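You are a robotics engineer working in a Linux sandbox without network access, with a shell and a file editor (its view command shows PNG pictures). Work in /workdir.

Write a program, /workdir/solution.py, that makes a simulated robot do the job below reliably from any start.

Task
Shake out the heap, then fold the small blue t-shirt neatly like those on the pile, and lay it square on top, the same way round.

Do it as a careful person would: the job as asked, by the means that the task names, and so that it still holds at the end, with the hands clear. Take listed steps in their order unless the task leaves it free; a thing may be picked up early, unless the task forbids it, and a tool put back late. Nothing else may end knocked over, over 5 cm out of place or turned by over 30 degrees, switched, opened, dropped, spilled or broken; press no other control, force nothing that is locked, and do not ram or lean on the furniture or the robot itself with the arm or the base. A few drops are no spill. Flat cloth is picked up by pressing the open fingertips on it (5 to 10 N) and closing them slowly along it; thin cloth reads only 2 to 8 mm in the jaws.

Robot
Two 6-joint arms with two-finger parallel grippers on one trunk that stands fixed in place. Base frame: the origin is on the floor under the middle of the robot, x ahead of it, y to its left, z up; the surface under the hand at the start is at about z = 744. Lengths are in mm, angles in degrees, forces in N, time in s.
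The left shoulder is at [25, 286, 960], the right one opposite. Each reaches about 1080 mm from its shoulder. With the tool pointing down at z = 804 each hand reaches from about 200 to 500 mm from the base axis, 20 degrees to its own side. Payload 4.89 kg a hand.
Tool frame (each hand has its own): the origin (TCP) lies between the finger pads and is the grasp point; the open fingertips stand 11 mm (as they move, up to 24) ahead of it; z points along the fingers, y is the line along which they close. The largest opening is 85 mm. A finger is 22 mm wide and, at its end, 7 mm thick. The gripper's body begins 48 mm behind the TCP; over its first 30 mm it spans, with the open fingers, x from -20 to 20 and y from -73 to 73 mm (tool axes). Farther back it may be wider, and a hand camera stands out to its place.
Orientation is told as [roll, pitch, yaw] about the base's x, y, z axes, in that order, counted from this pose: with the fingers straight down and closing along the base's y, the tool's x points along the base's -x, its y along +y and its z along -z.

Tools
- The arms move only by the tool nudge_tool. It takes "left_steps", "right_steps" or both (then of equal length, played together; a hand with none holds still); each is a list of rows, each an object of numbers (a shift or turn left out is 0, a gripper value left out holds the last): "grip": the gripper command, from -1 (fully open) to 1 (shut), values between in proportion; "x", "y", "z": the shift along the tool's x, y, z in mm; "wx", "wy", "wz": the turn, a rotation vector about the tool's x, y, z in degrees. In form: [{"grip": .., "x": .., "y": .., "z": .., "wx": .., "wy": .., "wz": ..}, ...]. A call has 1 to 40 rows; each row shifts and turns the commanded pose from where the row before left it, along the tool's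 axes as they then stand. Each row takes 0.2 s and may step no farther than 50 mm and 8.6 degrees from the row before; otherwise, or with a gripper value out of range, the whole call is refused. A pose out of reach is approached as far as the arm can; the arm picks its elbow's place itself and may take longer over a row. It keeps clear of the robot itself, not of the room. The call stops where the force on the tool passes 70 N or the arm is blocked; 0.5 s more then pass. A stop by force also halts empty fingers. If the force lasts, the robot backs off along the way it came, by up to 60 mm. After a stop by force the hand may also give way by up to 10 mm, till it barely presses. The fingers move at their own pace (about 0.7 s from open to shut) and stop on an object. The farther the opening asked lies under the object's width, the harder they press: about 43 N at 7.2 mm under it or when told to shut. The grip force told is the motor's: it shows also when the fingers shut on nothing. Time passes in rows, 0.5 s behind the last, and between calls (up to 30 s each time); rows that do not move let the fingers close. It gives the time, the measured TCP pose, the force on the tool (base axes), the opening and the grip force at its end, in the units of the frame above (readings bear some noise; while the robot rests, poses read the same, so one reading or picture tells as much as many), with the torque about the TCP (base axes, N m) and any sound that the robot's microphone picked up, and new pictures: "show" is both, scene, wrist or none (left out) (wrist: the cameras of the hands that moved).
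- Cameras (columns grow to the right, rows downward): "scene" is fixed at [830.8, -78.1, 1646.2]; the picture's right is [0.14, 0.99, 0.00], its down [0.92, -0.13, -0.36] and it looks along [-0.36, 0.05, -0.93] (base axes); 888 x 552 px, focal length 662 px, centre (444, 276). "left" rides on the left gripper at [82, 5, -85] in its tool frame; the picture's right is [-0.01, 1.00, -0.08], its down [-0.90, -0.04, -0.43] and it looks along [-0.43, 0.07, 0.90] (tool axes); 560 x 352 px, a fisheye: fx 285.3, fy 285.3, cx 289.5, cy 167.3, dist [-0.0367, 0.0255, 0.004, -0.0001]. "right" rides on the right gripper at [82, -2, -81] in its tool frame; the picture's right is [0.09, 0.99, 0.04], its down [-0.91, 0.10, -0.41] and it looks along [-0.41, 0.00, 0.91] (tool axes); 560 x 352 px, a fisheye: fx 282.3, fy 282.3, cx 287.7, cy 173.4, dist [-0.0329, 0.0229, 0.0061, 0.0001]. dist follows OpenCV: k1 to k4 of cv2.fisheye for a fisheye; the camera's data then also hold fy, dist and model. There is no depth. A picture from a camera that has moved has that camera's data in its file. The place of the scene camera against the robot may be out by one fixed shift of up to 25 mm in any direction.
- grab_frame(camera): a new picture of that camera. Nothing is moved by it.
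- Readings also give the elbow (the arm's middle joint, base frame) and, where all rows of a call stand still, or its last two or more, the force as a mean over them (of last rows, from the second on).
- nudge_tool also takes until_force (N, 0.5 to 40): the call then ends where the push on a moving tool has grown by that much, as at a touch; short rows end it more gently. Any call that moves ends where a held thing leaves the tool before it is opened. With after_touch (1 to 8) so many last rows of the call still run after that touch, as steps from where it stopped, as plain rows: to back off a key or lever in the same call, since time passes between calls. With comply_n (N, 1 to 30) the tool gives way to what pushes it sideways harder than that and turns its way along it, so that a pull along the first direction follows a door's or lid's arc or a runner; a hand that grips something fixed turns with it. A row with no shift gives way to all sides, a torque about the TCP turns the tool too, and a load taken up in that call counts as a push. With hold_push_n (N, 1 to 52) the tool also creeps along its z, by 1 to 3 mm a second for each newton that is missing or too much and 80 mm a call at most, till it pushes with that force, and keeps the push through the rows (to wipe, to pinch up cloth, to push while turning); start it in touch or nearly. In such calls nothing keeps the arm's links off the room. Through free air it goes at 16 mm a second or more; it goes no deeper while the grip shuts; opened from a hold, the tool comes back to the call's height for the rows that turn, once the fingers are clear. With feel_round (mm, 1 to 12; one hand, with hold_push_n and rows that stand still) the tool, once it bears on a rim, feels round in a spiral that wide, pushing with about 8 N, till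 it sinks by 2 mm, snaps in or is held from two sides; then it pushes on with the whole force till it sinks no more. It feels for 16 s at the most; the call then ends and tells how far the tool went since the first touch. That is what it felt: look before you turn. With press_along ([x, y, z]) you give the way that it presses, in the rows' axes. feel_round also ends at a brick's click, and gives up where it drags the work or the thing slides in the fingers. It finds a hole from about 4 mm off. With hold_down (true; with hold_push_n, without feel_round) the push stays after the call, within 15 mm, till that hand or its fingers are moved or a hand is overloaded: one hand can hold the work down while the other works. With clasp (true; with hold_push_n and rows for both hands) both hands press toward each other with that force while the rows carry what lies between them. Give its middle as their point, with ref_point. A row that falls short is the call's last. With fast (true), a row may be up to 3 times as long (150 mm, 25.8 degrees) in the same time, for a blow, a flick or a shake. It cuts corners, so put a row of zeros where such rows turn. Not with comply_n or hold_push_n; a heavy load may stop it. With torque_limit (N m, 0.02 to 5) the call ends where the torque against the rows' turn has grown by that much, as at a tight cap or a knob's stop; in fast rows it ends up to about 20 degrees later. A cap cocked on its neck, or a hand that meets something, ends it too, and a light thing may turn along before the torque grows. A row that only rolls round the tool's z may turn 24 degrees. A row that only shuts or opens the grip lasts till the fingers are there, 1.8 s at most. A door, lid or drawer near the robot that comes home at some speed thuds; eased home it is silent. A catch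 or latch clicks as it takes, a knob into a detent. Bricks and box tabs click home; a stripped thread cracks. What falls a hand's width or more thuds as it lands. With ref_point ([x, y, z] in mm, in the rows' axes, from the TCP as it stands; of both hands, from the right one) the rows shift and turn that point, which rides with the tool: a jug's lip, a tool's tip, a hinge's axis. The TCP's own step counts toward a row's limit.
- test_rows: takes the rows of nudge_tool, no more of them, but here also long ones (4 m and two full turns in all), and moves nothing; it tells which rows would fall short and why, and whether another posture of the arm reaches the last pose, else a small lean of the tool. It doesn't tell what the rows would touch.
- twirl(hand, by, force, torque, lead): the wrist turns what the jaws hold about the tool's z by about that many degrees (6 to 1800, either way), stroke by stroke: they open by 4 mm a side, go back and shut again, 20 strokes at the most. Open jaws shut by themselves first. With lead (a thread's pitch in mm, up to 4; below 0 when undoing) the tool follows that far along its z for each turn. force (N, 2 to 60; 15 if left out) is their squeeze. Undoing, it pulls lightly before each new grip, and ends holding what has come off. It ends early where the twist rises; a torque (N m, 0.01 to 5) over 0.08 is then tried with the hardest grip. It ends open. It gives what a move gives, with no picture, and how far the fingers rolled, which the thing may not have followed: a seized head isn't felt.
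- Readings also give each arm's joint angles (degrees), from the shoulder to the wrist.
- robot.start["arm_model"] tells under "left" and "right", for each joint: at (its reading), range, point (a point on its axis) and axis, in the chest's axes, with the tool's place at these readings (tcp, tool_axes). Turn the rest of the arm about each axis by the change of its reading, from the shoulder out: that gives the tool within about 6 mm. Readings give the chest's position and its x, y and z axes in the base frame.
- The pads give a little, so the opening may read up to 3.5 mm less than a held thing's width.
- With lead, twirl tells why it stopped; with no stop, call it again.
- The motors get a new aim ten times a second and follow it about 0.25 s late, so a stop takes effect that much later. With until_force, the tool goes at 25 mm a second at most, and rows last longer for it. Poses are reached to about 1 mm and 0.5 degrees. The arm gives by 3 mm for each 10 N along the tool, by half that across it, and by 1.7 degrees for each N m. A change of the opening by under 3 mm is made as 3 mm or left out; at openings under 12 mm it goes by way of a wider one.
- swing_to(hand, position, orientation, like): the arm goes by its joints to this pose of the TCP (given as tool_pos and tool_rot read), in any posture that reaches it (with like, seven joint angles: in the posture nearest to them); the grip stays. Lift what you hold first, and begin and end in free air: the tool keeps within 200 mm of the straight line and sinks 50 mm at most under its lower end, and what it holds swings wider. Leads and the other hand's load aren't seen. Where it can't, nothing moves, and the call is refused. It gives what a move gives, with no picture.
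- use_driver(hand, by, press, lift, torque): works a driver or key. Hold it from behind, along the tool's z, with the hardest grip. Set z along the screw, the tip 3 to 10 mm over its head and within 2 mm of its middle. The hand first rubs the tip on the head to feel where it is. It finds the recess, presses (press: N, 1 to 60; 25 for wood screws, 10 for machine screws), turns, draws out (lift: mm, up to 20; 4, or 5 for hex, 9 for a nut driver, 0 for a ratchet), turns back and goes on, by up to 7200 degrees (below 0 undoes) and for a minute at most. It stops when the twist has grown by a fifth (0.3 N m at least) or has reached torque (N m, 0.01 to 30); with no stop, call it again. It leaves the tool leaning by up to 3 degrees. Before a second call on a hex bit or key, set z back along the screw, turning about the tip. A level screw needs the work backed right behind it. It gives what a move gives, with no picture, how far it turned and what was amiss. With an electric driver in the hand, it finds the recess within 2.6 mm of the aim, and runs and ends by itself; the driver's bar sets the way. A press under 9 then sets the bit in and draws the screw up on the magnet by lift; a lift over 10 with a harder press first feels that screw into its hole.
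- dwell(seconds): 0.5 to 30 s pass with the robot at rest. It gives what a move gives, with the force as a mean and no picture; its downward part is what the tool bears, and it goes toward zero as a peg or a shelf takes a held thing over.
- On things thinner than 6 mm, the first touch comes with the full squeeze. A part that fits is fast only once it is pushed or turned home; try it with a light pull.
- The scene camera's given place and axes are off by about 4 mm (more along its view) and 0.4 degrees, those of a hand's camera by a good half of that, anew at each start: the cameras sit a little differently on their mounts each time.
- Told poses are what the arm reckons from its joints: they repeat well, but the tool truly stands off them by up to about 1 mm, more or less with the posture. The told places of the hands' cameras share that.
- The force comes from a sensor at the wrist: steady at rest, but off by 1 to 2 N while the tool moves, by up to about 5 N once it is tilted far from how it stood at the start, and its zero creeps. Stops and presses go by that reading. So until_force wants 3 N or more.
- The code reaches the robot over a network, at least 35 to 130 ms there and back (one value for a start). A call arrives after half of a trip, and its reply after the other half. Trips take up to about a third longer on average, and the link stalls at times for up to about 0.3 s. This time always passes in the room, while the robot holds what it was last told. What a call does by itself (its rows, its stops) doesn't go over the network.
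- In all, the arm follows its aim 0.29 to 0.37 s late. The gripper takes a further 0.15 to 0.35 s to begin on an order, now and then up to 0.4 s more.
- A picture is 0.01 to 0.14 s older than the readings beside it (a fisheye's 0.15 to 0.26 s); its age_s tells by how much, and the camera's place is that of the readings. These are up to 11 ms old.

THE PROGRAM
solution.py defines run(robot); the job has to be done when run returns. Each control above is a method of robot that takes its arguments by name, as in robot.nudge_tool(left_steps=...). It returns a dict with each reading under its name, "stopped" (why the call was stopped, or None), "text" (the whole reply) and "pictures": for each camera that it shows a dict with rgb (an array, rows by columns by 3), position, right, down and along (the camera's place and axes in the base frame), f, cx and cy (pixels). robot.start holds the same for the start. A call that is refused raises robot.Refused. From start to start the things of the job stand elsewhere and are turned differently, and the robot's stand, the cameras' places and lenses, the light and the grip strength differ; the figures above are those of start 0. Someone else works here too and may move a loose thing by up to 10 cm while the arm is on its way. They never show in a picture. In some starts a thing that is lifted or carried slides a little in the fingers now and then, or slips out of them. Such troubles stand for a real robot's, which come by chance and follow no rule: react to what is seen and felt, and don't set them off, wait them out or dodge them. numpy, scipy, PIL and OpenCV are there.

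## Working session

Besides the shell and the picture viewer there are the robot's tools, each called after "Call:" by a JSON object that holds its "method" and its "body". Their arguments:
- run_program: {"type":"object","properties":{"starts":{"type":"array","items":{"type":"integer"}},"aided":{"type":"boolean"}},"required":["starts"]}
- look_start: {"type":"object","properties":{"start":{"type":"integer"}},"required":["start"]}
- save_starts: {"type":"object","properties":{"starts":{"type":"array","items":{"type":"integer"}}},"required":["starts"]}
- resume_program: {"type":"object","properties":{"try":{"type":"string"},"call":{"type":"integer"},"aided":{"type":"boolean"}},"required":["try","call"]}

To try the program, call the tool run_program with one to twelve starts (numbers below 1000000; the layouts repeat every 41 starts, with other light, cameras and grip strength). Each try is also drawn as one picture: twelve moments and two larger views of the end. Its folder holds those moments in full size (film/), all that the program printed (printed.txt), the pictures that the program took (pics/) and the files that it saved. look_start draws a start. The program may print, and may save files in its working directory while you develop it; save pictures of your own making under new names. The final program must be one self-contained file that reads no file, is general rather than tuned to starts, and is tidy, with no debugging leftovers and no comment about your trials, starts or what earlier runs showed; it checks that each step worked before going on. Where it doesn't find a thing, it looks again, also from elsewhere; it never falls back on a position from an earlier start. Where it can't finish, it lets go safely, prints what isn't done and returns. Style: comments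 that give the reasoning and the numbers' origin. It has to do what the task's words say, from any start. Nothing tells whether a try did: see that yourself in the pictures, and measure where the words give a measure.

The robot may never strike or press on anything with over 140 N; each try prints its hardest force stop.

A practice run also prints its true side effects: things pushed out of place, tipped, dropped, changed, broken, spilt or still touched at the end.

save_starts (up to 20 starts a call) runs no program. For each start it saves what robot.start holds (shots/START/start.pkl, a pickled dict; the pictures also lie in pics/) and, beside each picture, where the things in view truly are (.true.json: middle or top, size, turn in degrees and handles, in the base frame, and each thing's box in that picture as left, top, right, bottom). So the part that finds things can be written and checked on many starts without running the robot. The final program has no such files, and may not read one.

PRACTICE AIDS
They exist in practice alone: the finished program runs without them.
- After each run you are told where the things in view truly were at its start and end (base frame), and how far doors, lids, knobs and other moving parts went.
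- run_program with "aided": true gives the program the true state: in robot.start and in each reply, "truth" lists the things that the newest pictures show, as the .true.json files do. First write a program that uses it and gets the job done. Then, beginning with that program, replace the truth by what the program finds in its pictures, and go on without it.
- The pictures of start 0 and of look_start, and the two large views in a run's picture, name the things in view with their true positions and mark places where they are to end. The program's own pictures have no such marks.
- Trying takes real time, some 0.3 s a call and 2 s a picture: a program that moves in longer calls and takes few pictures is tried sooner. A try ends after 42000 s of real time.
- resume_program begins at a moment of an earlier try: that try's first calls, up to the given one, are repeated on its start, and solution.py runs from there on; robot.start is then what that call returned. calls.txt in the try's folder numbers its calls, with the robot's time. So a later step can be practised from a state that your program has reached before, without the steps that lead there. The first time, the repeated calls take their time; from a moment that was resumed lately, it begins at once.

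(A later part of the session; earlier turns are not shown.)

```bash
cd /workdir; cat src/h_lay.py src/i_job.py
```

```text
class Laying:
    """How a shirt that hangs between the hands is laid down. Distances count from where the hands
    end, toward the side where the cloth then lies. course is the hands' way as (distance, height).
    ground lists (distance, toward the left hand) points that must be on free table, later the pairs
    of points that the hands must reach afterwards; angles are the headings allowed from hand to hand."""

    def __init__(self, course, ground=(), later=(), angles=(), lean=30.0):
        self.course, self.lean, self.angles = np.array(course, float), lean, angles
        self.ground = resampled(np.array(ground, float), 50) if ground else None
        self.later = np.reshape(later, (-1, 3))


# A planned two-handed carry: its poses up to hanging over the site and from there, and the cloth's turn.
Carry = collections.namedtuple("Carry", "cost lift down site turn")


def pair_poses(middles, spans, first_angle):
    """Both hands' poses from those of the point between them, whose spin is the pair's turn."""
    half = np.zeros(middles.shape)
    half[..., :2] = np.moveaxis(toward(first_angle + middles[..., 5]), 0, -1) * np.asarray(spans)[..., None] / 2
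    return np.stack([middles + half, middles - half], -2)


SHARES = np.linspace(0, 1, 11)[:, None]


def arch(grip, goal, height, leans, spin=0.0):
    """A hand's track for a fold. On its two straight slopes the lifted cloth hangs plumb,
    so that it doesn't pull at what lies."""
    heights = np.minimum(np.minimum(SHARES, 1 - SHARES), 0.42) * norm(goal - grip) + height * SHARES
    return np.hstack([grip + SHARES * (goal - grip), heights, leans, spin * SHARES])


class Layer(Handler):
    """Picks a shirt up at two points and lays it down anew."""

    pile = None

    def from_pile(self, points):
        return norm(np.maximum(abs(self.pile.local(points)) - [self.pile.length / 2, self.pile.width / 2], 0))

    def sites(self, laying, span, side):
        """Free places for a laying, the handiest first, as frames at the hands' end."""
        grid = np.array(list(itertools.product(range(310, 800, 20), range(140, 600, 20), laying.angles)), float)

        def placed(points):
            trails, lines = toward(grid[:, 2] - 90 * side).T[:, None], toward(grid[:, 2]).T[:, None]
            return grid[:, None, :2] + points[:, :1] * trails + points[:, 1:] * lines

        ground = placed(laying.ground)  # the table's near edge runs at x = 220 to 300
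        grid = grid[((ground[..., 0] > 295) & (self.from_pile(ground) > 45)).all(1)]
        middles = np.zeros((len(grid), len(laying.course), 6))
        middles[..., :2] = placed(laying.course * [1, 0])
        middles[..., 2], middles[..., 5] = laying.course[:, 1], grid[:, 2:]
        later = np.zeros((len(grid), len(laying.later), 6))
        later[..., :2], later[..., 2] = placed(laying.later), laying.later[:, 2]
        poses = np.concatenate([pair_poses(middles, span, 0.0), later.reshape(len(grid), -1, 2, 6)], 1)
        weight = np.where(poses[0, :, 0, 2] > 20, 0.3, 1)  # in the air, leaning does no harm
        poses[..., 2] += self.table
        poses[..., 5] = [-45, 90]  # the cameras away from each other
        short = norm(self.planner.shortfall(poses.reshape(-1, 2, 6))).reshape(len(grid), -1)
        ranked = grid[np.argsort(norm(weight * short) + 0.4 * abs(grid[:, 2] - np.mean(laying.angles)))]
        while len(ranked):
            yield Frame(ranked[0, :2], ranked[0, 2] - 90 * side)
            ranked = ranked[norm((ranked - ranked[0]) * [1, 1, 4]) > 50]

    def pair_plans(self, left, right, closings, trail, laying, twists, span=None, site=None, leans=np.zeros((2, 2)), peel=0):
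        """Ways to pinch at two points and to lay down with the cloth on the side that trail now
        points to. span is the hands' distance by then, if they are to pull the cloth taut; leans
        are those of the pinch, which then turn with the cloth."""
        angle, apart = 85 + wrap(heading(left - right) - 85), norm(left - right)
        if abs(angle - 85) > 130:  # the arms would cross
            return
        side = np.sign(trail @ toward(angle - 90))
        for frame in [site] if site else itertools.islice(self.sites(laying, span or apart, side), 6):
            swing = 85 + wrap(frame.angle + 90 * side - 85) - angle
            course = np.array([[*frame.place([d, 0]), h, 0, 0, swing] for d, h in laying.course])
            course[-1, 3:5] = laying.lean * toward(frame.angle)
            start = np.array([*(left + right) / 2, 0, 0, 0, 0])
            # Rising over the cloth peels it off the table instead of dragging it.
            top = np.array([*start[:2] + peel * trail,
                            course[0, 2], 0, 0, 0])
            lift = filled([start, top, course[0]] if site else [start, course[0]])
            middles = np.vstack([lift, filled(course)[1:]])
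            poses = pair_poses(middles, np.where(np.arange(len(middles)) < len(lift), apart, span or apart), angle)
            poses[..., 3:5] += [turned(leans, turn) for turn in middles[:, 5]]
            plan = self.plan_carry({h: poses[:, h] for h in BOTH}, dict(zip(BOTH, closings)), twists)
            if plan:
                yield Carry(plan[0], plan[1][:len(lift) + 1], plan[1][len(lift) + 1:], frame, swing)
                if plan[0] < 300:
                    return

    def fold_over(self, tracks, inward, opening, sweep, after):
        """Pinches edges, closing along inward, and follows the tracks, the left hand's first."""
        plan = self.plan_carry(dict(enumerate(tracks)), dict(enumerate(map(heading, inward))), (0, -20, 20))
        if not plan:
            raise Trouble("the fold is out of reach")
        self.pinch(plan[1], BOTH, opening, 16, sweep * inward)
        self.lay(plan[1][2:], BOTH, 150, after)

    def lay(self, path, hands, speed=225.0, after=1):
        """Follows the path and lets go that many poses before its end."""
        self.play(path[:-after], speed)
        self.check_hold(hands)
        self.let_go(hands)
        self.play(path[-after:], speed)

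    def put_down(self):
        """After trouble: what a hand still holds is lowered onto free table, and the hands rise."""
        self.settle()
        holding = [h for h in BOTH if 0.8 < self.reading("grip_width")[h] < 20]
        high = self.aim[holding, 2].max(initial=0) - self.table
        if high > 100:
            goal = np.array([[600, 750, self.table + 300, 0, 0, 0], PARKED])
            goal[holding] = self.aim[holding]
            goal[holding, :3] += [520, 400 - 60 * (RIGHT in holding), self.table + 40] - self.aim[holding, :3].mean(0)
            goal = self.planner.refine(goal[None], goal[None], np.full((1, 2, 6), 0.1))[0][0]
            with contextlib.suppress(Trouble):
                self.travel(goal)
            self.expected = self.aim[holding, :2].mean(0)
        self.let_go(BOTH)
        self.play([self.shifted(self.aim[:, 2] < self.table + 130, 60 * UP)])


def cheapest(plans):
    plan = min(plans, key=lambda plan: plan.cost, default=None)
    if plan is None:
        raise Trouble("the shirt is out of the two hands' reach")
    return plan


# ---------------------------------------------------------------- the job

WORK_MIDDLE = np.array([520.0, 480.0])  # free table that both hands reach
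TUFT = 14.0  # cloth that a pinch takes up on each side of its middle

# Each laying starts with the hem of what hangs just clear of the table and goes farther
# than it sinks, so that the table's drag pulls the cloth smooth.
ROUGH_LAYING = Laying([(400, 410), (380, 350), (50, 40), (0, 10)],
                      both_sides([(0, 0), (0, 250), (150, 230), (320, 160)]), angles=range(70, 121, 10), lean=0)
HEM_LAYING = Laying([(470, 445), (450, 405), (45, 38), (0, 10)],
                    both_sides([(0, 0), (0, 156), (200, 156), (300, 235), (420, 80)]), angles=range(60, 101, 10))
SWAP_LAYING = Laying([(200, 440), (250, 220), (45, 38), (0, 10)], both_sides([(0, 0), (0, 156), (300, 200)]),
                     [(10, -145, 0), (10, 145, 0)], range(-20, 11, 10))
FLAP_LAYING = Laying([(365, 360), (350, 325), (45, 45), (0, 12)],
                     [(-15, -200), (-15, 205), (230, 205), (230, -40), (320, -110), (130, -228)],
                     [(161, 190, 50), (161, -100, 95), (144, 196, 0), (0, 196, 0)], range(-30, 16, 5))


class Job(Layer):
    def prepare(self):
        """Frees the right arm, then finds the table, the airer, the pile and the heap."""
        self.play([[[560, 400, 1150, 0, 0, 0], self.aim[RIGHT]]])
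        # The right hand starts beside or over the airer: it rises and swings about its base.
        turns = np.arange(2.5, 55 - self.reply["right_joint angles"][0], 2.5)
        path = np.tile(self.aim, (len(turns) + 1, 1, 1))
        for pose, turn in zip(path[:, RIGHT], turns):
            pose[:3] = turned(pose[:3] - ARM_BASE, turn) + ARM_BASE + UP * np.interp(turn, [0, 5, 20], [0, 55, 150])
            pose[5] += turn
        path[-1, RIGHT] = PARKED
        self.play(path)
        cams = [*self.robot.start["pictures"].values(), self.aim_camera(np.array([620, 330, 1200]), (-10, -60))]
        self.feel_table(WORK_MIDDLE)
        self.planner.airer, _ = find_airer(cams, self.table)
        cloths = self.look([570, 100], 540)
        pile = min(cloths, key=lambda c: norm(c.middle - [440, 0]))
        self.pile = Frame(pile.middle, 0)
        self.expected = max(cloths, key=lambda c: c.middle[0]).middle
        self.pile = self.find_pile()

    def look(self, at, height, level=4.0, without_pile=False):
        """The blue things round a place, from two pictures with the same eye point."""
        eye = np.array([*at, self.table + height])
        shots = [(self.aim_camera(eye, (lean, 0)), self.aim.copy()) for lean in (-24, 4)]
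        view = TopView(shots, self.table + level)
        hidden = None
        if without_pile:
            corners = self.pile.place(np.array([[1, 1], [1, -1], [-1, 1], [-1, -1]]) * [120, 100])
            eye = shots[0][0]["position"]
            hidden = np.vstack([corners, corners + (corners - eye[:2]) * 41 / (eye[2] - self.table - 41)])
        return [Cloth(view, mask) for mask in view.cloths(hidden)]

    def find_shirt(self):
        for nearer, height in ((20, 440), (70, 520), (0, 580)):
            cloths = self.look(self.expected - [nearer, 0], height, without_pile=True)
            shirt = max(cloths, key=lambda c: c.area, default=None)
            self.expected = shirt.middle if shirt else WORK_MIDDLE
            if shirt and shirt.whole:
                return shirt
        raise Trouble("the shirt is not in view")

    def find_pile(self, level=37.0):
        pile = min(self.look(self.pile.origin, 400, level), key=lambda c: norm(c.middle - self.pile.origin))
        return Oblong(pile.rim, heading(pile.middle - pile.printed.mean(0)))

    def leaned_clear(self, path):
        """The same places, with the hands leaned as far as the arms' room asks."""
        path = np.array(path)
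        return self.planner.refine(path, path, np.tile([Planner.FIXED] * 3 + [0.1] * 3, (len(path), 2, 1)))[0]

    def shake(self, hands, sideways):
        one, other, top = self.leaned_clear([self.shifted(hands, [*side * sideways, -45 * abs(side)]) for side in (1, -1, 0)])
        if abs(top - self.aim).max() > 3:
            self.play([top])
        self.play([one, one, other, other] * 2 + [top] * 4, fast=True)
        self.check_hold(hands)

    def draw_out(self, shirt, tips):
        """Lifts the shirt by one point of its rim, shakes it and draws it out along the table."""
        for tip in tips:
            inward = shirt.inward(tip)
            grip, top = tip + 20 * inward, np.array([560, 330])
            lift = filled([[*grip, 0, 0, 0, 0], [*(0.75 * grip + 0.25 * top), 300, 0, 0, 0], [*top, 560, 0, 0, 0]])
            down = filled([lift[-1], [500, 280, 470, 0, 0, 0], [490, 690, 70, 0, 0, 0], [490, 760, 10, 0, 0, 0]])
            plan = self.plan_carry({LEFT: np.vstack([lift, down[1:]])}, {LEFT: heading(inward)}, (0, -45, 45, 90))
            if plan:
                break
        else:
            raise Trouble("no edge of the shirt is in reach")
        path = plan[1]
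        self.pinch(path, [LEFT], 40, 25)
        self.expected = WORK_MIDDLE + [0, 50]
        self.play(path[2:len(lift) + 1])
        self.check_hold([LEFT])
        self.shake([LEFT], np.array([0, 65]))
        self.lay(path[len(lift) + 1:], [LEFT])

    def spread(self, plan, span, opening, height):
        """Lifts the shirt by two points, pulls it taut between them, shakes it and lays it out."""
        self.pinch(plan.lift, BOTH, opening, height)
        self.play(plan.lift[2:])
        self.check_hold(BOTH)
        line = self.aim[LEFT, :3] - self.aim[RIGHT, :3]
        wide = plan.down[0].copy()
        wide[LEFT, :3] += 55 * unit(line)
        self.play(self.leaned_clear([wide]), speed=25, until_force=3)
        # 3 N stretch the knit by some 8 mm, which it is given back.
        down = plan.down.copy()
        down[:, LEFT, :3] += (norm(self.aim[LEFT, :3] - self.aim[RIGHT, :3]) - 8 - span) * unit(line)
        down = self.leaned_clear(down)
        self.play(down[:1])
        self.shake(BOTH, 25 * turned(unit(line[:2]), 90))
        self.held, self.trail = down[-2, :, :2], toward(plan.site.angle)
        self.expected = self.held.mean(0) + 180 * self.trail
        self.lay(down[1:], BOTH)

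    def spread_roughly(self, shirt, tips):
        """Gives the hand that took the first tip."""
        inward = np.array([shirt.inward(tip) for tip in tips])
        grips = tips + 20 * inward
        order = [0, 1] if (tips[0] - tips[1]) @ toward(75) > 0 else [1, 0]
        left, right = grips[order]
        self.spread(cheapest(self.pair_plans(left, right, [heading(v) for v in inward[order]], turned(unit(left - right), 90),
                                             ROUGH_LAYING, (0, -45, 45, 90), 445)), 445, 40, 20)
        return order[0]

    def spread_by_hem(self, shirt, hem, face_up):
        """Lays the shirt out face up with its collar toward the robot. Where the arms would have to
        cross for that, it is only turned a quarter, so that the hands can change corners; gives False then."""
        outward = turned(unit([[-1, -1], [-1, 1]]), hem.angle)
        grips = [shirt.nearest(corner + 30 * out) - 14 * out
                 for corner, out in zip(hem.place([[0, -HALF_BODY], [0, HALF_BODY]]), outward)]
        left, right = grips if face_up else grips[::-1]

        def plans(left, right, laying):
            return list(self.pair_plans(left, right, [hem.angle] * 2, turned(unit(left - right), 90), laying, (0, -35, 35), 285))

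        direct = plans(left, right, HEM_LAYING)
        self.spread(cheapest(direct or plans(right, left, SWAP_LAYING)), 285, 32, 12)
        return bool(direct)

    def fold_first_side(self, shirt, hem, yoke, half):
        """Lifted by its fold line, the side falls against the back. The shirt is laid face down."""
        left = shirt.nearest(hem.place([0, half])) + 11 * toward(hem.angle)
        right = yoke.place([-35, half])
        trail = turned(unit(right - left), 90)
        plan = cheapest(self.pair_plans(left, right, [heading(trail)] * 2, trail, FLAP_LAYING, (0, -25, 25)))
        self.pinch(plan.lift, BOTH, 32, 12)
        self.expected = plan.site.place([140, 0])
        self.play(np.vstack([plan.lift[2:], plan.down[:1]]))
        self.lay(plan.down[1:], BOTH, 180)
        return Frame(plan.site.place([half - TUFT, 0]), plan.site.angle - 90)

    def fold_second_side(self, shirt, line):
        """line runs along the fold toward the collar, with the side to be folded on its left."""
        rim, points = line.local(shirt.rim), line.local(shirt.points)
        corner = rim[(rim @ [-1, 1]).argmax()]
        sleeve = points[points[:, 1] > rim[:, 1].max() - 85]
        inward = np.array([[0, -1], toward(-56)])  # the sleeve slopes by 34 degrees
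        cuff = sleeve.mean(0) + ((sleeve - sleeve.mean(0)) @ inward[1]).min() * inward[1]
        grips = np.array([corner + [13, 0], cuff]) + 22 * inward
        inward, over, tracks = turned(inward, line.angle), toward(line.angle - 90), []
        for grip, goal, way_in in zip(line.place(grips), line.place(grips * [1, -1]), inward):
            # The open fingers brush on over what they held, which lays it flat.
            tracks.append(np.vstack([arch(grip, goal, 14, 15 * (1 - SHARES) * way_in - 25 * SHARES ** 2 * over),
                                     [*goal + VARIANT["brush"] * over, 14, 0, 0, 0]]))
        self.fold_over(tracks, inward, 32, 13, 2)

    def fold_in_half(self, strip):
        """The hands take the sides below the shoulders and roll half a turn as the cloth turns over."""
        v = VARIANT
        self.expected, tracks = strip.place([-strip.length / 4, 0]), []
        inward = turned([[0, 1], [0, -1]], strip.angle)
        for side, way_in in zip((-1, 1), inward):
            grip, goal = strip.place([[along, side * (strip.width / 2 - v["hinset"])]
                                      for along in (strip.length / 2 - v["hback"], v["hback"] - v["over"] - strip.length / 2)])
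            tracks.append(arch(grip, goal, 16, (v["htilt"] + 20 * np.sin(np.pi * SHARES)) * way_in, -side * v["roll"]))
        self.fold_over(tracks, inward, 40, v["hinset"] - 10, 1)

    def carry_plan(self, packet):
        """Pinched through all layers at both sides, the packet can't fall open."""
        v, top = VARIANT, 41
        inward = np.array([toward(packet.angle - 90), toward(packet.angle + 90)])
        grips = np.array([[packet.length / 2 - v["back"], side * (packet.width / 2 - v["inset"])] for side in (1, -1)])
        hang = packet.length - v["back"]
        arc = [((hang - 15) * (1 - toward(a)[0]), top + 14 + hang * toward(a)[1]) for a in np.linspace(v["droop"], 0, 4)]
        site = Frame(self.pile.place(grips.mean(0)), self.pile.angle + 180)
        plan = cheapest(self.pair_plans(*packet.place(grips), [heading(i) for i in inward], -toward(packet.angle),
                                        Laying([(arc[0][0], top + hang + 30), *arc], lean=0), (0, -20, 20), site=site, leans=v["tilt"] * inward, peel=arc[0][0]))
        return plan, v["sweep"] * inward
```

```bash
cd /workdir; for f in dbg.py keys.py e6.py e7.py ed.py fake.py t11.py dry.sh t14.py t16.py stages.py close.py why.py mkstate.py; do echo "#### $f"; cat dev/$f; done
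```

```text
#### dbg.py
# ---- development logging
import time as _time, pickle as _pickle, os as _os, traceback as _tb
_LOG=open("log.txt","w"); _T0=_time.time(); _N=[0]; _TRUTH={}
np.set_printoptions(precision=1,suppress=True,linewidth=200)
def log(*a): print(f"[{_time.time()-_T0:.0f}s]",*a,flush=True,file=_LOG)
def _note(r):
    for t in r.get('truth') or []:
        if t['name'].startswith('small'): _TRUTH['shirt']=t
    P=[t for t in r.get('truth') or [] if t['name'].startswith('folded')]
    if P: _TRUTH['pile']=P
def dump(tag,**k):
    _N[0]+=1; _pickle.dump(dict(k,truth=dict(_TRUTH)),open(f'd{_N[0]:03d}_{tag}.pkl','wb')); log('dump',_N[0],tag)
_send=Body.send; _B=[None]
def _send2(s,rows,**o):
    _B[0]=s; _send(s,rows,**o); r=s.reply; H=list(rows); m=s.measured()
    log(f"  clk {r['clock']} n={len(rows[H[0]])} {o or ''}",*[f"{'LR'[h]} {m[h].round(1).tolist()} F{s.reading('force')[h].tolist()} w{s.reading('grip_width')[h]}" for h in H],(r['stopped'] or '')[:70])
Body.send=_send2
def _pic(s,camera):
    _B[0]=s; r=s.robot.grab_frame(camera=camera); _note(r); return r['pictures'][camera]
Body.picture=_pic
_tv=TopView.__init__
def _tv2(s,shots,height,*a,**k):
    _tv(s,shots,height,*a,**k); dump('look',shots=shots,table=_B[0].table,level=height)
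TopView.__init__=_tv2
_ir=Body.in_reach
def _ir2(s,path):
    ok=_ir(s,path)
    if not ok: log('NOT IN REACH',path[[len(path)//2,-1]].round().tolist())
    return ok
Body.in_reach=_ir2
_pc=Handler.plan_carry
def _pc2(s,*a,**k):
    t=_time.time(); p=_pc(s,*a,**k); log('plan %.1fs'%(_time.time()-t),p and (round(p[0]),p[1][[1,-2]].round().tolist())); return p
Handler.plan_carry=_pc2
def hook(s,tag): dump('hang_'+tag,left=s.picture('left'),right=s.picture('right'),scene=s.picture('scene'),aim=s.aim.copy())
_ch=cheapest
def cheapest(plans):
    p=_ch(plans); log('CHOSEN',round(p.cost),p.lift[1][:,[0,1,3,4,5]].round().astype(int).tolist(),p.down[-2][:,[0,1,3,4,5]].round().astype(int).tolist(),'turn',round(p.turn)); return p
#### keys.py
_KEYS={7625: 0, 9090: 1, 7099: 2, 7861: 3, 9209: 4, 7178: 5, 9321: 6, 10361: 7, 8684: 8, 7374: 9, 7300: 10, 8391: 11, 9363: 12, 7091: 13, 7312: 14, 8253: 15, 9600: 16, 8110: 17, 7024: 18, 8407: 19}
#### e6.py
VARIANT={}
VARIANTS=[dict(mode='A',way=0,tilt=10,sweep=20,opening=56),dict(mode='C',inset=26,tilt=12,sweep=18,opening=44),dict(mode='B',inset=26,tilt=12,sweep=18,opening=44),
          dict(mode='A',way=70,tilt=14,sweep=14,opening=40),dict(mode='C',inset=16,tilt=20,sweep=6,opening=44),dict(mode='B',inset=14,tilt=4,sweep=0,opening=50)]
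def first_fold(s,rough):
    sd=VARIANT['side']
    C=[m for m in s.matches(COLLAR) if norm(m[1].origin-rough.place([228,0]))<50 and abs(wrap(m[1].angle-rough.angle))<25]
    r=rough.local(s.rim); e=r[(abs(r[:,0])<165)&(r[:,1]*sd<-30)]; k,c=np.polyfit(e[:,0],e[:,1],1); edge=Frame(rough.place([0,c]),rough.angle+np.degrees(k))
    r=edge.local(s.rim); hemw=np.ptp(r[r[:,0]<r[:,0].min()+50,1])
    log('first fold: edge',c,np.degrees(k),'bend',np.ptp(e[:,1]-k*e[:,0]),'collar',C and (C[0][0],edge.local(C[0][1].origin)),'hem width',hemw)
    return Frame(edge.place([0,178*sd]),edge.angle)
def run(robot):
    h=int(abs(robot.start['left_tool_pos'][0])*10+abs(robot.start['left_tool_pos'][1])*10); k=_KEYS.get(h,h)
    VARIANT.update(VARIANTS[k%6],side=1,over=0); log(k,VARIANT,_os.getcwd())
    b=Job(robot,TABLE_GUESS); _note(robot.start); b.prepare(); log('table',b.table,'bars',vars(b.planner.airer))
    last=[]
    for it in range(13):
        try:
            s=b.find_shirt(); t=_TRUTH.get('shirt'); log('truth',t and {k:t[k] for k in('own_corners','lies_open','neck','top_z')})
            H=s.matches(HEM); prev=last[-1] if last else None
            if prev in('ends','apex'): H=[m for m in H if toward(m[1].angle)@b.trail<-0.7 and m[0]<(12 if s.area>90000 else 7)]
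            elif prev in('hem','swap'): H=[m for m in H if toward(m[1].angle)@b.trail>0.7 and m[0]<12]
            else: H=[m for m in H if m[0]<6]
            log('area',s.area,'print',s.print_area,'hem',H and H[0][0])
            if b.reply['clock']>420 and prev not in('first','second','half','miss'): return
            if prev=='first':
                axis=first_fold(s,axis); last.append('second'); log(last); b.fold_second_side(s,axis); continue
            if prev=='second':
                axis=Oblong(s.rim,axis.angle); log('strip',vars(axis)); last.append('half'); log(last); b.fold_in_half(axis); continue
            if prev in('half','miss'):
                o=Oblong(max(b.look(s.middle,380,18,True),key=lambda c:c.area).rim,axis.angle+180); log('packet',vars(o)); last.append('carry'); log(last,VARIANT)
                b.pile=b.find_pile(); log('pile',vars(b.pile)); plan=None
                for _ in range(4):
                    try: plan,sweep=b.carry_plan(o); break
                    except Trouble: k+=1; VARIANT.update(VARIANTS[k%6]); log('OTHER VARIANT',VARIANT)
                if not plan: return
                b.pinch(plan.lift,BOTH,VARIANT['opening'],24,sweep,9); hook(b,'pinched')
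                n=int(np.argmax(plan.lift[2:,0,2]>b.table+85))+3; b.play(plan.lift[2:n],120); hook(b,'lifted'); z=[round(c[2]-b.table) for c in _TRUTH['shirt']['own_corners']]; log('lifted',b.aim[0,2]-b.table,z)
                if (min if VARIANT['mode']=='A' else max)(z[:2])<50:
                    last.append('miss'); back=plan.lift[:n][::-1].copy(); back[-2,:,2]+=14; b.lay(back,BOTH,120); k+=1; VARIANT.update(VARIANTS[k%6])
                    if last.count('miss')>2: b.find_shirt(); return
                    continue
                b.play(np.vstack([plan.lift[n:],plan.down[:1]]),120); hook(b,'over'); b.lay(plan.down[1:],BOTH,80)
                log('result',vars(b.find_pile(55))); log(_TRUTH)
                dump('side',cams=[b.aim_camera(np.array([*(b.pile.origin+d),b.table+260]),l) for d,l in(([0,250],(-20,-45)),([230,60],(-60,-10)))]); return
            if H:
                hem=H[0][1]; loc=hem.local(s.rim); length=loc[abs(loc[:,1])<80,0].max()
                if length>390 and s.print_area>3000 and prev=='hem':
                    Y=[m for m in s.matches(YOKE) if norm(m[1].origin-hem.place([LENGTH,0]))<45 and m[0]<5]; log('flat',length,Y and (Y[0][0],hem.local(Y[0][1].origin),wrap(Y[0][1].angle-hem.angle)))
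                    yoke=Y[0][1] if Y else Frame(hem.place([LENGTH,0]),hem.angle)
                    last.append('first'); log(last); axis=b.fold_first_side(s,hem,yoke,86); continue
                up=s.print_area>3000 if length>400 else hem.local(s.printed)[:,0].mean()<length-45 if s.print_area>20 else not (prev=='apex' and before>40)
                if prev=='swap': up=False
                last.append('hem'); log(last,length,up)
                if not b.spread_by_hem(s,hem,up): last[-1]='swap'
            elif prev=='ends' or last[-2:]==['ends','apex']:
                apex=s.rim[(s.rim@b.trail).argmax()]; line=unit(b.held[0]-b.held[1])
                ends=[s.nearest(b.held[0]+40*line),s.nearest(b.held[1]-40*line)]
                last.append('apex'); log(last); before=s.print_area; hand=b.spread_roughly(s,np.array([apex,max(ends,key=lambda e:norm(e-apex)) if prev=='ends' else ends[hand]]))
            elif prev=='draw' and (norm(np.subtract(*s.ends()))>400 or last[-2:]==['draw']*2):
                last.append('ends'); log(last); b.spread_roughly(s,s.ends())
            else:
                tips=[min(s.ends(),key=lambda p:p[1])] if prev=='draw' else [p for p in s.tips() if norm(p-b.pile.origin)>190]
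                last.append('draw'); log(last); b.draw_out(s,tips)
        except Trouble as e:
            log('TROUBLE',e,_tb.format_exc()); last.append('trouble'); b.put_down()
#### e7.py
VARIANT=dict(brush=36,hinset=18,hback=55,over=12,htilt=25,roll=170,back=65,inset=22,sweep=10,tilt=25,opening=44,droop=55,pat=0)
PER={0:dict(back=85,droop=40,pat=1),10:dict(back=55,inset=18,sweep=6,tilt=30,hinset=14,hback=48,htilt=30)}
def tr(b,tag,f=None):
    t=_TRUTH['shirt']; f=f or Frame([0,0],0); g=lambda P:np.c_[f.local(np.array(P)[:,:2]),np.array(P)[:,2]-b.table].round().astype(int).tolist()
    log('TR',tag,'top',round(t['top_z']-b.table),'own',g(t['own_corners']),'neck,c',g([t['neck'],t['centre']]),'box',g(t['corners']))
def ob(tag,o): log('OB',tag,*[f'{k} {np.round(v,1)}' for k,v in vars(o).items()])
def first_fold(s,rough):
    r=rough.local(s.rim); e=r[(abs(r[:,0])<165)&(r[:,1]<-30)]; k,c=np.polyfit(e[:,0],e[:,1],1); edge=Frame(rough.place([0,c]),rough.angle+np.degrees(k))
    return Frame(edge.place([0,174]),edge.angle)
def pat(b,o,spots,top):
    for s in spots:
        b.travel([[*o.place(s),b.table+top+70,0,0,wrap(2*o.angle)/2],PARKED],opening={LEFT:50.}); b.play([b.shifted([LEFT],-25*UP)])
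        b.play([b.shifted([LEFT],-50*UP)],speed=25,until_force=6); b.play([b.shifted([LEFT],60*UP)])
def finish(b,axis):
    s=b.find_shirt(); axis=Oblong(s.rim,axis.angle); ob('strip',axis); tr(b,'strip',axis); log('ACT half'); b.fold_in_half(axis)
    o=Oblong(max(b.look(b.expected,380,18,True),key=lambda c:c.area).rim,axis.angle+180); ob('packet',o); tr(b,'packet',o)
    if VARIANT['pat']:
        pat(b,o,[[22-o.length/2,y] for y in(-45,45)],0); o=Oblong(max(b.look(b.expected,380,18,True),key=lambda c:c.area).rim,axis.angle+180); ob('patted',o); tr(b,'patted',o)
    log('ACT carry'); plan,sweep=b.carry_plan(o)
    hands=lambda:Frame(b.aim[:,:2].mean(0),heading(b.aim[0]-b.aim[1])-90)
    b.pinch(plan.lift,BOTH,VARIANT['opening'],24,sweep,8); hook(b,'pinched'); tr(b,'pinched',hands())
    b.play(np.vstack([plan.lift[2:],plan.down[:1]]),120); b.settle(); hook(b,'over'); tr(b,'over',hands()); b.lay(plan.down[1:],BOTH,80)
    ob('result',b.find_pile(55)); tr(b,'result',b.pile); log('TR pile',[(p['centre'],p['top_z']-b.table) for p in _TRUTH['pile']])
    dump('side',cams=[b.aim_camera(np.array([*(b.pile.origin+d),b.table+200]),l) for d,l in(([0,230],(-20,-55)),([230,60],(-70,-10)))])
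def run(robot):
    S=_STATE[min(_STATE,key=lambda c:abs(c-robot.start['clock']))]; VARIANT.update(PER.get(S['k'],{})); log(S['k'],VARIANT,robot.start['clock'])
    b=Job(robot,S['table']); b.planner.airer=Frame(*S['airer']); b.pile=Frame(*S['pile']); b.pile.length,b.pile.width=218,176; axis=Frame(*S['axis']); b.expected=axis.place([0,60])
    s=b.find_shirt(); log('ACT second'); b.fold_second_side(s,first_fold(s,axis)); finish(b,axis)
#### ed.py
def sub(f,*pairs):
    p=f if '/' in f else '/workdir/src/'+f+'.py'; s=open(p).read()
    for a,b in zip(pairs[::2],pairs[1::2]):
        if isinstance(a,tuple):
            i=s.index(a[0]); j=s.index(a[1],i+1) if a[1] else len(s); s=s[:i]+b+s[j:]
        else:
            assert s.count(a)==1,(s.count(a),a); s=s.replace(a,b)
    open(p,'w').write(s)
#### fake.py
"""Kinematic stand-in for the robot, to catch errors before a costly try."""
import pickle,numpy as np
from scipy.spatial.transform import Rotation as Rot
class Fake:
    class Refused(Exception): pass
    def __init__(s,start,pics):
        s.start=pickle.load(open(f'/workdir/shots/{start}/start.pkl','rb')); s.st=dict(s.start); s.pics=pics
        s.R={h:Rot.from_euler('xyz',s.st[h+'_tool_rot'],degrees=True).as_matrix()@np.diag([-1.,1,-1]) for h in('left','right')}
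        s.mount={}
        for h in s.R:
            c=s.start['pictures'][h]; s.mount[h]={k:s.R[h].T@(c[k]-(np.array(s.st[h+'_tool_pos']) if k=='position' else 0)) for k in('position','right','down','along')}
    def nudge_tool(s,left_steps=None,right_steps=None,**o):
        s.st['stopped']=None; k=3 if o.get('fast') else 1
        for h,rows in(('left',left_steps),('right',right_steps)):
            if not rows: continue
            assert len(rows)<=40
            for i,r in enumerate(rows):
                d=np.array([r.get(a,0) for a in 'xyz'],float); w=np.array([r.get('w'+a,0) for a in 'xyz'],float)
                if np.linalg.norm(d)>50*k or np.linalg.norm(w)>8.6*k: raise s.Refused(f'row too long {d} {w}')
                s.st[h+'_tool_pos']=(s.st[h+'_tool_pos']+s.R[h]@d).tolist(); s.R[h]=s.R[h]@Rot.from_rotvec(w,degrees=True).as_matrix()
                if 'grip' in r: s.st[h+'_grip_width']=max(3,(1-r['grip'])*42.5)
                if 'until_force' in o and i>=len(rows)//2-1: s.st['stopped']='changed by as much'; break
            s.st[h+'_tool_rot']=Rot.from_matrix(s.R[h]@np.diag([-1.,1,-1])).as_euler('xyz',degrees=True).tolist(); n=len(rows)
        s.st['clock']=round(s.st['clock']+0.2*n+0.6,1); return dict(s.st)
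    def dwell(s,seconds): s.st['stopped']=None; return dict(s.st)
    def test_rows(s,**k): return {'text':'every row is in reach'}
    def grab_frame(s,camera):
        c=dict(s.start['pictures'][camera])
        if camera!='scene':
            for k,v in s.mount[camera].items(): c[k]=s.R[camera]@v+(np.array(s.st[camera+'_tool_pos']) if k=='position' else 0)
        truth=s.pics(s,c); return {'pictures':{camera:c},'truth':truth}
#### t11.py
"""Dry run of the planning for each action on drawn shirts."""
import os,fake,pickle,sys,numpy as np
os.makedirs('/tmp/w'+str(os.getpid()),exist_ok=True); src=open('../solution.py').read(); L=pickle.load(open('layouts.pkl','rb')); os.chdir('/tmp/w'+str(os.getpid())); exec(compile(src,'/workdir/solution.py','exec'))
def hook(*a): pass
exec(open('/workdir/dev/why.py').read())
CUT=both_sides(NECKLINE+[(-115,247),(-191,193),(-178,156),(-430,156)])
class V: pass
def drawn(poly):
    v=V(); v.points=np.moveaxis(np.indices(CELLS),0,-1)*CELL+CORNER; m=np.zeros(CELLS,np.uint8); cv2.fillPoly(m,[to_cell(poly)[:,::-1].round().astype(np.int32)],1)
    v.seen=np.ones(CELLS,bool); v.blue=m*0.2; return Cloth(v,m>0)
def home(b): b.travel([[560,450,1100,0,0,0],PARKED])
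def tail():
    _LOG.flush(); return [l.strip() for l in open('log.txt') if '] plan' in l]
for k in map(int,sys.argv[1:]):
  for over in (0,1):
    l=L[k]; b=Job(fake.Fake(k,None),l['table']); b.play([[[560,450,1100,0,0,0],PARKED]]); b.planner.airer=Frame(l['bars'][0,0,:2],heading(l['bars'][1,1]-l['bars'][0,1])); b.pile=Frame(l['c'],l['az']); b.pile.length=215; b.find_pile=lambda:b.pile
    b.pile.width=176; VARIANT.update(VARIANTS[(k+over)%6],side=1,over=0); n=len(tail()); print('---',k,VARIANT['side'],VARIANT['mode'],end=' ')
    try:
        s=drawn(np.array([[490,320],[430,500],[480,770],[560,500]])); b.spread_roughly(s,s.ends()); home(b)
        hem=Frame(b.held.mean(0)+300*b.trail,heading(-b.trail)); s=drawn(hem.place(np.array(CUT)+[430,0])); ok=b.spread_by_hem(s,hem,over); home(b)
        if not ok:
            print('swap',b.held.round().tolist(),end=' '); hem=Frame(b.held.mean(0)-12*b.trail,heading(b.trail)); s=drawn(hem.place(np.array(CUT)+[430,0])); assert b.spread_by_hem(s,hem,False); home(b)
        hem=Frame(b.held.mean(0)-12*b.trail,heading(b.trail)); s=drawn(hem.place(np.array(CUT)+[430,0])); sd=VARIANT['side']
        f=b.fold_first_side(s,hem,Frame(hem.place([430,0]),hem.angle),86); home(b); print(f.origin.round(),round(wrap(f.angle+180)),end=' ')
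        P=np.array(CUT)+[228,0]; P[:,1]=np.maximum(P[:,1],-89)*sd; b.fold_second_side(drawn(f.place(P)),Frame(f.place([0,89*sd]),f.angle)); home(b)
        s=drawn(f.place([[228,90],[-202,90],[-202,-90],[228,-90]])); b.fold_in_half(Oblong(s.rim,f.angle)); home(b)
        s=drawn(f.place([[15,90],[-202,90],[-202,-90],[15,-90]])); b.carry_plan(Oblong(s.rim,f.angle+180))
    except Trouble as e: print('TROUBLE',end=' ')
    T=[t.split('s ',1)[1] for t in tail()[n:]]; print([t.split(',')[0].strip('(') for t in T])
    if os.environ.get('V'): print('\n'.join(T).replace('.0',''))
#### dry.sh
cd /workdir/dev; export OMP_NUM_THREADS=1
python3 t11.py 0 1 2 3 4 8 > /tmp/o1.txt 2>&1 &  python3 t11.py 5 6 7 9 10 11 > /tmp/o2.txt 2>&1; wait; cat /tmp/o1.txt /tmp/o2.txt | cut -c1-${1:-200}
#### t14.py
"""Runs the state machine on drawn shirts."""
import sys; A=sys.argv[1:]; sys.argv=sys.argv[:1]; exec(open('t11.py').read())
k=int(A[0]); l=L[k]
def prep(b):
    b.planner.table=l['table']; b.play([[[560,450,1100,0,0,0],PARKED]]); b.planner.airer=Frame(l['bars'][0,0,:2],heading(l['bars'][1,1]-l['bars'][0,1])); b.pile=Frame(l['c'],l['az']); b.pile.length=215; b.pile.width=176; b.find_pile=lambda *a:b.pile
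    def gen():
        yield drawn(np.array([[650,100],[750,100],[750,250],[650,250]]))
        yield drawn(np.array([[490,320],[430,500],[480,770],[560,500]]))
        P=np.array(CUT)+[430,0]; Q=P.copy(); Q[:,0]=np.minimum(Q[:,0],320)
        yield drawn(Frame(b.held.mean(0)+300*b.trail,heading(-b.trail)).place(Q))
        yield drawn(Frame(b.held.mean(0)-12*b.trail,heading(b.trail)).place(Q))
        s=drawn(Frame(b.held.mean(0)-12*b.trail,heading(b.trail)).place(P)); s.print_area=4000; yield s
        f=F[0]; P=np.array(CUT)+[228,0]; P[:,1]=np.maximum(P[:,1],-89); yield drawn(f.place(P))
        yield drawn(f.place([[228,90],[-202,90],[-202,-90],[228,-90]]))
        s=drawn(f.place([[15,90],[-202,90],[-202,-90],[15,-90]])); b.look=lambda *a:[s]
        while 1: yield s
    g=gen(); b.find_shirt=lambda:(home(b),next(g))[1]
F=[]; _f=Job.fold_first_side; Job.fold_first_side=lambda *a:(F.append(_f(*a)),F[0])[1]
Job.prepare=prep; _TRUTH['shirt']={'own_corners':[[0,0,l['table']+int(A[1])]]*4,'lies_open':0,'neck':0,'top_z':0}
run(fake.Fake(k,lambda *a:[])); _LOG.flush(); print(''.join(l[:170].rstrip()+'\n' for l in open('log.txt') if not any(w in l for w in('clk','plan','truth','dump'))))
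#### t16.py
import sys; A=sys.argv[1:]; sys.argv=sys.argv[:1]; exec(open('t11.py').read())
tr=lambda *a:0; _TRUTH['pile']=[]; V0=dict(VARIANT)
for c,S in _STATE.items():
    if str(S['k']) not in A: continue
    VARIANT.update(V0); f=Frame(*S['axis']); P=np.array(CUT)+[228,0]; P[:,1]=np.maximum(P[:,1],-85)
    g=iter([drawn(f.place(P)),drawn(f.place([[222,86],[-222,86],[-222,-86],[222,-86]]))]); Job.find_shirt=lambda b:(home(b),next(g))[1]
    Job.look=lambda b,*a:(home(b),[drawn(f.place([[-10,86],[-232,86],[-232,-86],[-10,-86]]))])[1]; Job.find_pile=lambda b,*a:b.pile
    r=fake.Fake(S['k'],lambda *a:[]); Body(r,744).play([[[560,450,1100,0,0,0],PARKED]]); r.start=dict(r.start,**r.st); r.start['clock']=c
    try: run(r)
    except Trouble as e: log('TROUBLE',e)
_LOG.flush(); print(''.join(l[:170].rstrip().replace('.0','')+'\n' for l in open('log.txt') if any(w in l for w in('TROUBLE','plan'))))
#### stages.py
from lib import *
import re
def crop(im,x0=250,x1=880,y0=130,y1=830):
    a,b=px([x0,y0]),px([x1,y1]); return np.ascontiguousarray(im[max(a[1],0):b[1],max(a[0],0):b[0]])
def around(v,c,r,scale=1.0):
    n=int(r*scale); g=np.moveaxis(np.indices((n,n)),0,-1)*(2/scale)+np.array(c[:2])-r
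    return sample(v,to_cell(g)[...,::-1])
def tile(f,marks=True,r=300,scale=0.7,label=''):
    d=load(f);v=TopView(d['shots'],d.get('level',d['table']+4));im=v.rgb.copy();t=d['truth'].get('shirt')
    if t and marks:
        for p,c in zip(t['own_corners']+[t['neck']],[(255,0,0),(255,0,255),(255,255,0),(255,255,255),(0,255,0)]): cv2.circle(im,px(p),2,c,-1)
    eye=d['shots'][0][0]['position'][:2]; C=[v.points[m] for m in v.cloths()]
    c=min([(p.min(0)+p.max(0))/2 for p in C],key=lambda c:norm(c-eye),default=eye)
    return text(around(im,c,r,scale),re.sub(r'.*start(\d+)/d0*(\d+)_.*',r'\1:\2 ',f)+label)
def labels(r):
    out={};n=None
    for l in open(f'/workdir/runs/{r}/log.txt'):
        m=re.search(r'dump (\d+) look',l)
        if m: n=int(m[1]); out[n]=''
        m=re.search(r"\] \['.*?(\w+)'\]",l) or re.search(r'ACT (\w+)',l)
        if m and n: out[n]+=m[1]+' '
        if 'TROUBLE' in l and n: out[n]+='!'
    return out
if __name__=='__main__':
    ims=[];n=int(sys.argv[2]);skip=int(sys.argv[3])
    for r in sys.argv[4:]:
        L=labels(r); T=[tile(f'/workdir/runs/{r}/d{k:03d}_look.pkl',label=L[k],scale=min(1,6.6/n)) for k in list(L)[skip:][:n]]
        ims+=T+[T[0]*0]*(n-len(T))
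    save(grid(ims,n),sys.argv[1])
#### close.py
"""close.py RUN COLS R k:n k:n ... : sharp close-ups of looks"""
from stages import *
def sharp(f,r=150,mm=0.8,marks=True,at=None):
    d=load(f); lv=d.get('level',d['table']+4); v=TopView(d['shots'],lv); eye=d['shots'][0][0]['position'][:2]
    c=at if at is not None else min([(p.min(0)+p.max(0))/2 for p in [v.points[m] for m in v.cloths()]],key=lambda c:norm(c-eye))
    n=int(2*r/mm); g=np.moveaxis(np.indices((n,n)),0,-1)*mm+c-r; P=np.dstack([g,np.full((n,n),lv)]); best=np.zeros((n,n)); im=np.zeros((n,n,3),np.uint8)
    for cam,poses in d['shots']:
        p=project(cam,P); q=sample(TopView.clear_part(cam,poses),p); im[q>best]=cv2.remap(cam['rgb'],*np.moveaxis(p.astype(np.float32),-1,0),cv2.INTER_CUBIC)[q>best]; best=np.maximum(best,q*4)
    t=d['truth'].get('shirt')
    if t and marks:
        for p,col in zip(t['own_corners']+[t['neck']],[(255,0,0),(255,0,255),(255,255,0),(255,255,255),(0,255,0)]): cv2.circle(im,tuple(int(x) for x in ((np.array(p[:2])-c+r)/mm)[::-1]),2,col,-1)
    return text(im,re.sub(r'.*start(\d+)/d0*(\d+)_.*',r'\1:\2 ',f))
if __name__=='__main__':
    r=float(sys.argv[3]); n=int(sys.argv[2])
    save(grid([sharp(glob.glob(f'/workdir/runs/{sys.argv[1]}_start{a.split(":")[0]}/d{int(a.split(":")[1]):03d}_look.pkl')[0],r,2*r*n/1800) for a in sys.argv[4:]],n))
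#### why.py
LN=['foot','shoulder','upper','elbow','fore','w1','w2','grip','knuck','fing','cam']
NAMES=['apart_L'+n for n in LN[1:]]
for h in 'LR': NAMES+=[h+n for n in['far','near','radius','pitch-','pitch+','swing','roll','lift']+['over_'+LN[i] for i in(5,7,8,10)]+['self_'+n for n in LN[6:]]+['airer_'+n for n in LN[3:]]]
def why(pl,path):
    s=pl.shortfall(path); return [(NAMES[j],int(s[:,j].argmax()),round(s[:,j].max())) for j in np.argsort(-s.max(0))[:4] if s[:,j].max()>2]
_rf=Planner.refine
def _rf2(s,path,wish,weight,level=None,evenness=1.0):
    r=_rf(s,path,wish,weight,level,evenness)
    if level and 1 in level and os.environ.get('W'): print('   try n',len(path),'cost',round(r[1]),'short',round(r[2]),why(s,r[0]),r[0][[1,-2]].round().astype(int).tolist())
    return r
Planner.refine=_rf2
#### mkstate.py
"""Table of resumable moments (after the first fold) of a run."""
import re,sys,numpy as np
from numpy import array
S={}
for k in range(12):
    t=open(f'../runs/008_start{k}/log.txt').read()
    if 'first fold' not in t: continue
    pre=t[:t.index('first fold')]; clk=float(re.findall(r'clk ([\d.]+)',pre)[-1])
    n,c=[(int(l.split()[0]),float(l.split()[1])) for l in open(f'../runs/008_start{k}/calls.txt') if 'grab_frame' in l and float(l.split()[1])>clk][0]
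    m=re.search(r'table ([\d.]+) bars (.*)',t); a=eval(m[2]); p=eval(re.search(r'pile (\{.*)',t)[1]); s=eval(re.search(r'strip (\{.*)',t)[1])
    S[c]=dict(k=k,table=round(float(m[1]),1),airer=(a['origin'].tolist(),float(a['angle'])),pile=(p['origin'].tolist(),round(float(p['angle']),1)),axis=(s['origin'].tolist(),round(float(s['angle']),1))); print(k,n,c,end='; ')
open('state.py','w').write(f'_STATE={S}\n')
```

```bash
cd /workdir; ls runs/009_start8 runs/009_start8/film runs/010_start0; grep -E "OB|TR|ACT" runs/009_start8/log.txt | cut -c1-260; cat dev/lib.py
```

```text
runs/009_start8:
calls.txt
d001_look.pkl
d002_look.pkl
d003_look.pkl
d004_hang_pinched.pkl
d005_hang_over.pkl
d006_look.pkl
d007_side.pkl
film
film.png
log.txt
pics
printed.txt
solution.py

runs/009_start8/film:
00_0s.png
01_21s.png
02_40s.png
03_60s.png
04_81s.png
05_98s.png
06_125s.png
07_150s.png
08_180s.png
09_212s.png
10_245s.png
11_274s.png

runs/010_start0:
calls.txt
d001_look.pkl
d002_look.pkl
d003_look.pkl
d004_look.pkl
d005_hang_pinched.pkl
d006_hang_over.pkl
d007_look.pkl
d008_side.pkl
film
film.png
log.txt
pics
printed.txt
solution.py
[689s] ACT second
[789s] OB strip origin [538.  400.1] angle -210.4 length 444.2 width 168.3 taper -16.5 bulge 3.7
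[789s] TR strip top 46 own [[-188, -19, 22], [-207, 31, 18], [113, -44, 44], [111, 57, 16]] neck,c [[210, 14, 2], [13, 5, 8]] box [[-208, -74, 4], [212, -57, 4], [201, 89, 14], [-216, 83, 10]]
[789s] ACT half
[920s] OB packet origin [636.5 333.5] angle -32.0 length 213.5 width 146.4 taper 118.9 bulge 28.9
[920s] TR packet top 48 own [[86, 29, 20], [101, -31, 14], [-22, -31, 8], [-26, 7, 6]] neck,c [[83, 4, 20], [-10, 0, 16]] box [[110, 78, 12], [-97, 94, 28], [-101, -83, 22], [109, -80, 8]]
[920s] ACT carry
[1004s] TR pinched top 48 own [[42, 26, 18], [59, -19, 14], [-63, -26, 8], [-67, 4, 6]] neck,c [[36, 3, 32], [-50, 0, 16]] box [[59, 72, 16], [-129, 93, 32], [-138, -84, 22], [61, -69, 2]]
[1112s] TR over top 208 own [[43, 28, 168], [61, -30, 156], [-41, -31, 132], [-46, 11, 136]] neck,c [[46, 6, 156], [-35, 2, 150]] box [[60, 72, 164], [-99, 97, 134], [-100, -77, 102], [63, -64, 164]]
[1196s] OB result origin [423.5  69.7] angle -1.2 length 218.3 width 197.5 taper -36.9 bulge 7.7
[1196s] TR result top 94 own [[91, 29, 60], [103, -27, 54], [-13, -33, 50], [-9, 16, 52]] neck,c [[90, 2, 64], [-1, 3, 60]] box [[105, 83, 44], [-80, 99, 60], [-87, -79, 54], [104, -72, 42]]
[1196s] TR pile [([417.0, 65.0, 767.0], 40.5), ([411.0, 59.0, 747.0], 19.5)]
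import glob,pickle,sys,os,time
exec(''.join(open(f).read() for f in sorted(glob.glob('/workdir/src/[a-y]_*.py'))))
def load(f): return pickle.load(open(f,'rb'))
def save(im,name='m0'): cv2.imwrite(f'/workdir/pics/{name}.png',im[...,::-1])
def grid(ims,cols):
    h=max(i.shape[0] for i in ims);w=max(i.shape[1] for i in ims);r=(len(ims)+cols-1)//cols
    W=np.zeros((h*r,w*cols,3),np.uint8)
    for k,i in enumerate(ims): W[k//cols*h:k//cols*h+i.shape[0],k%cols*w:k%cols*w+i.shape[1]]=i
    return W
def px(p): return tuple(int(round(v)) for v in to_cell(p)[::-1])
def text(im,t,at=(3,12)):
    cv2.putText(im,t,at,0,0.42,(0,0,0),3); cv2.putText(im,t,at,0,0.42,(255,255,255),1); return im
```

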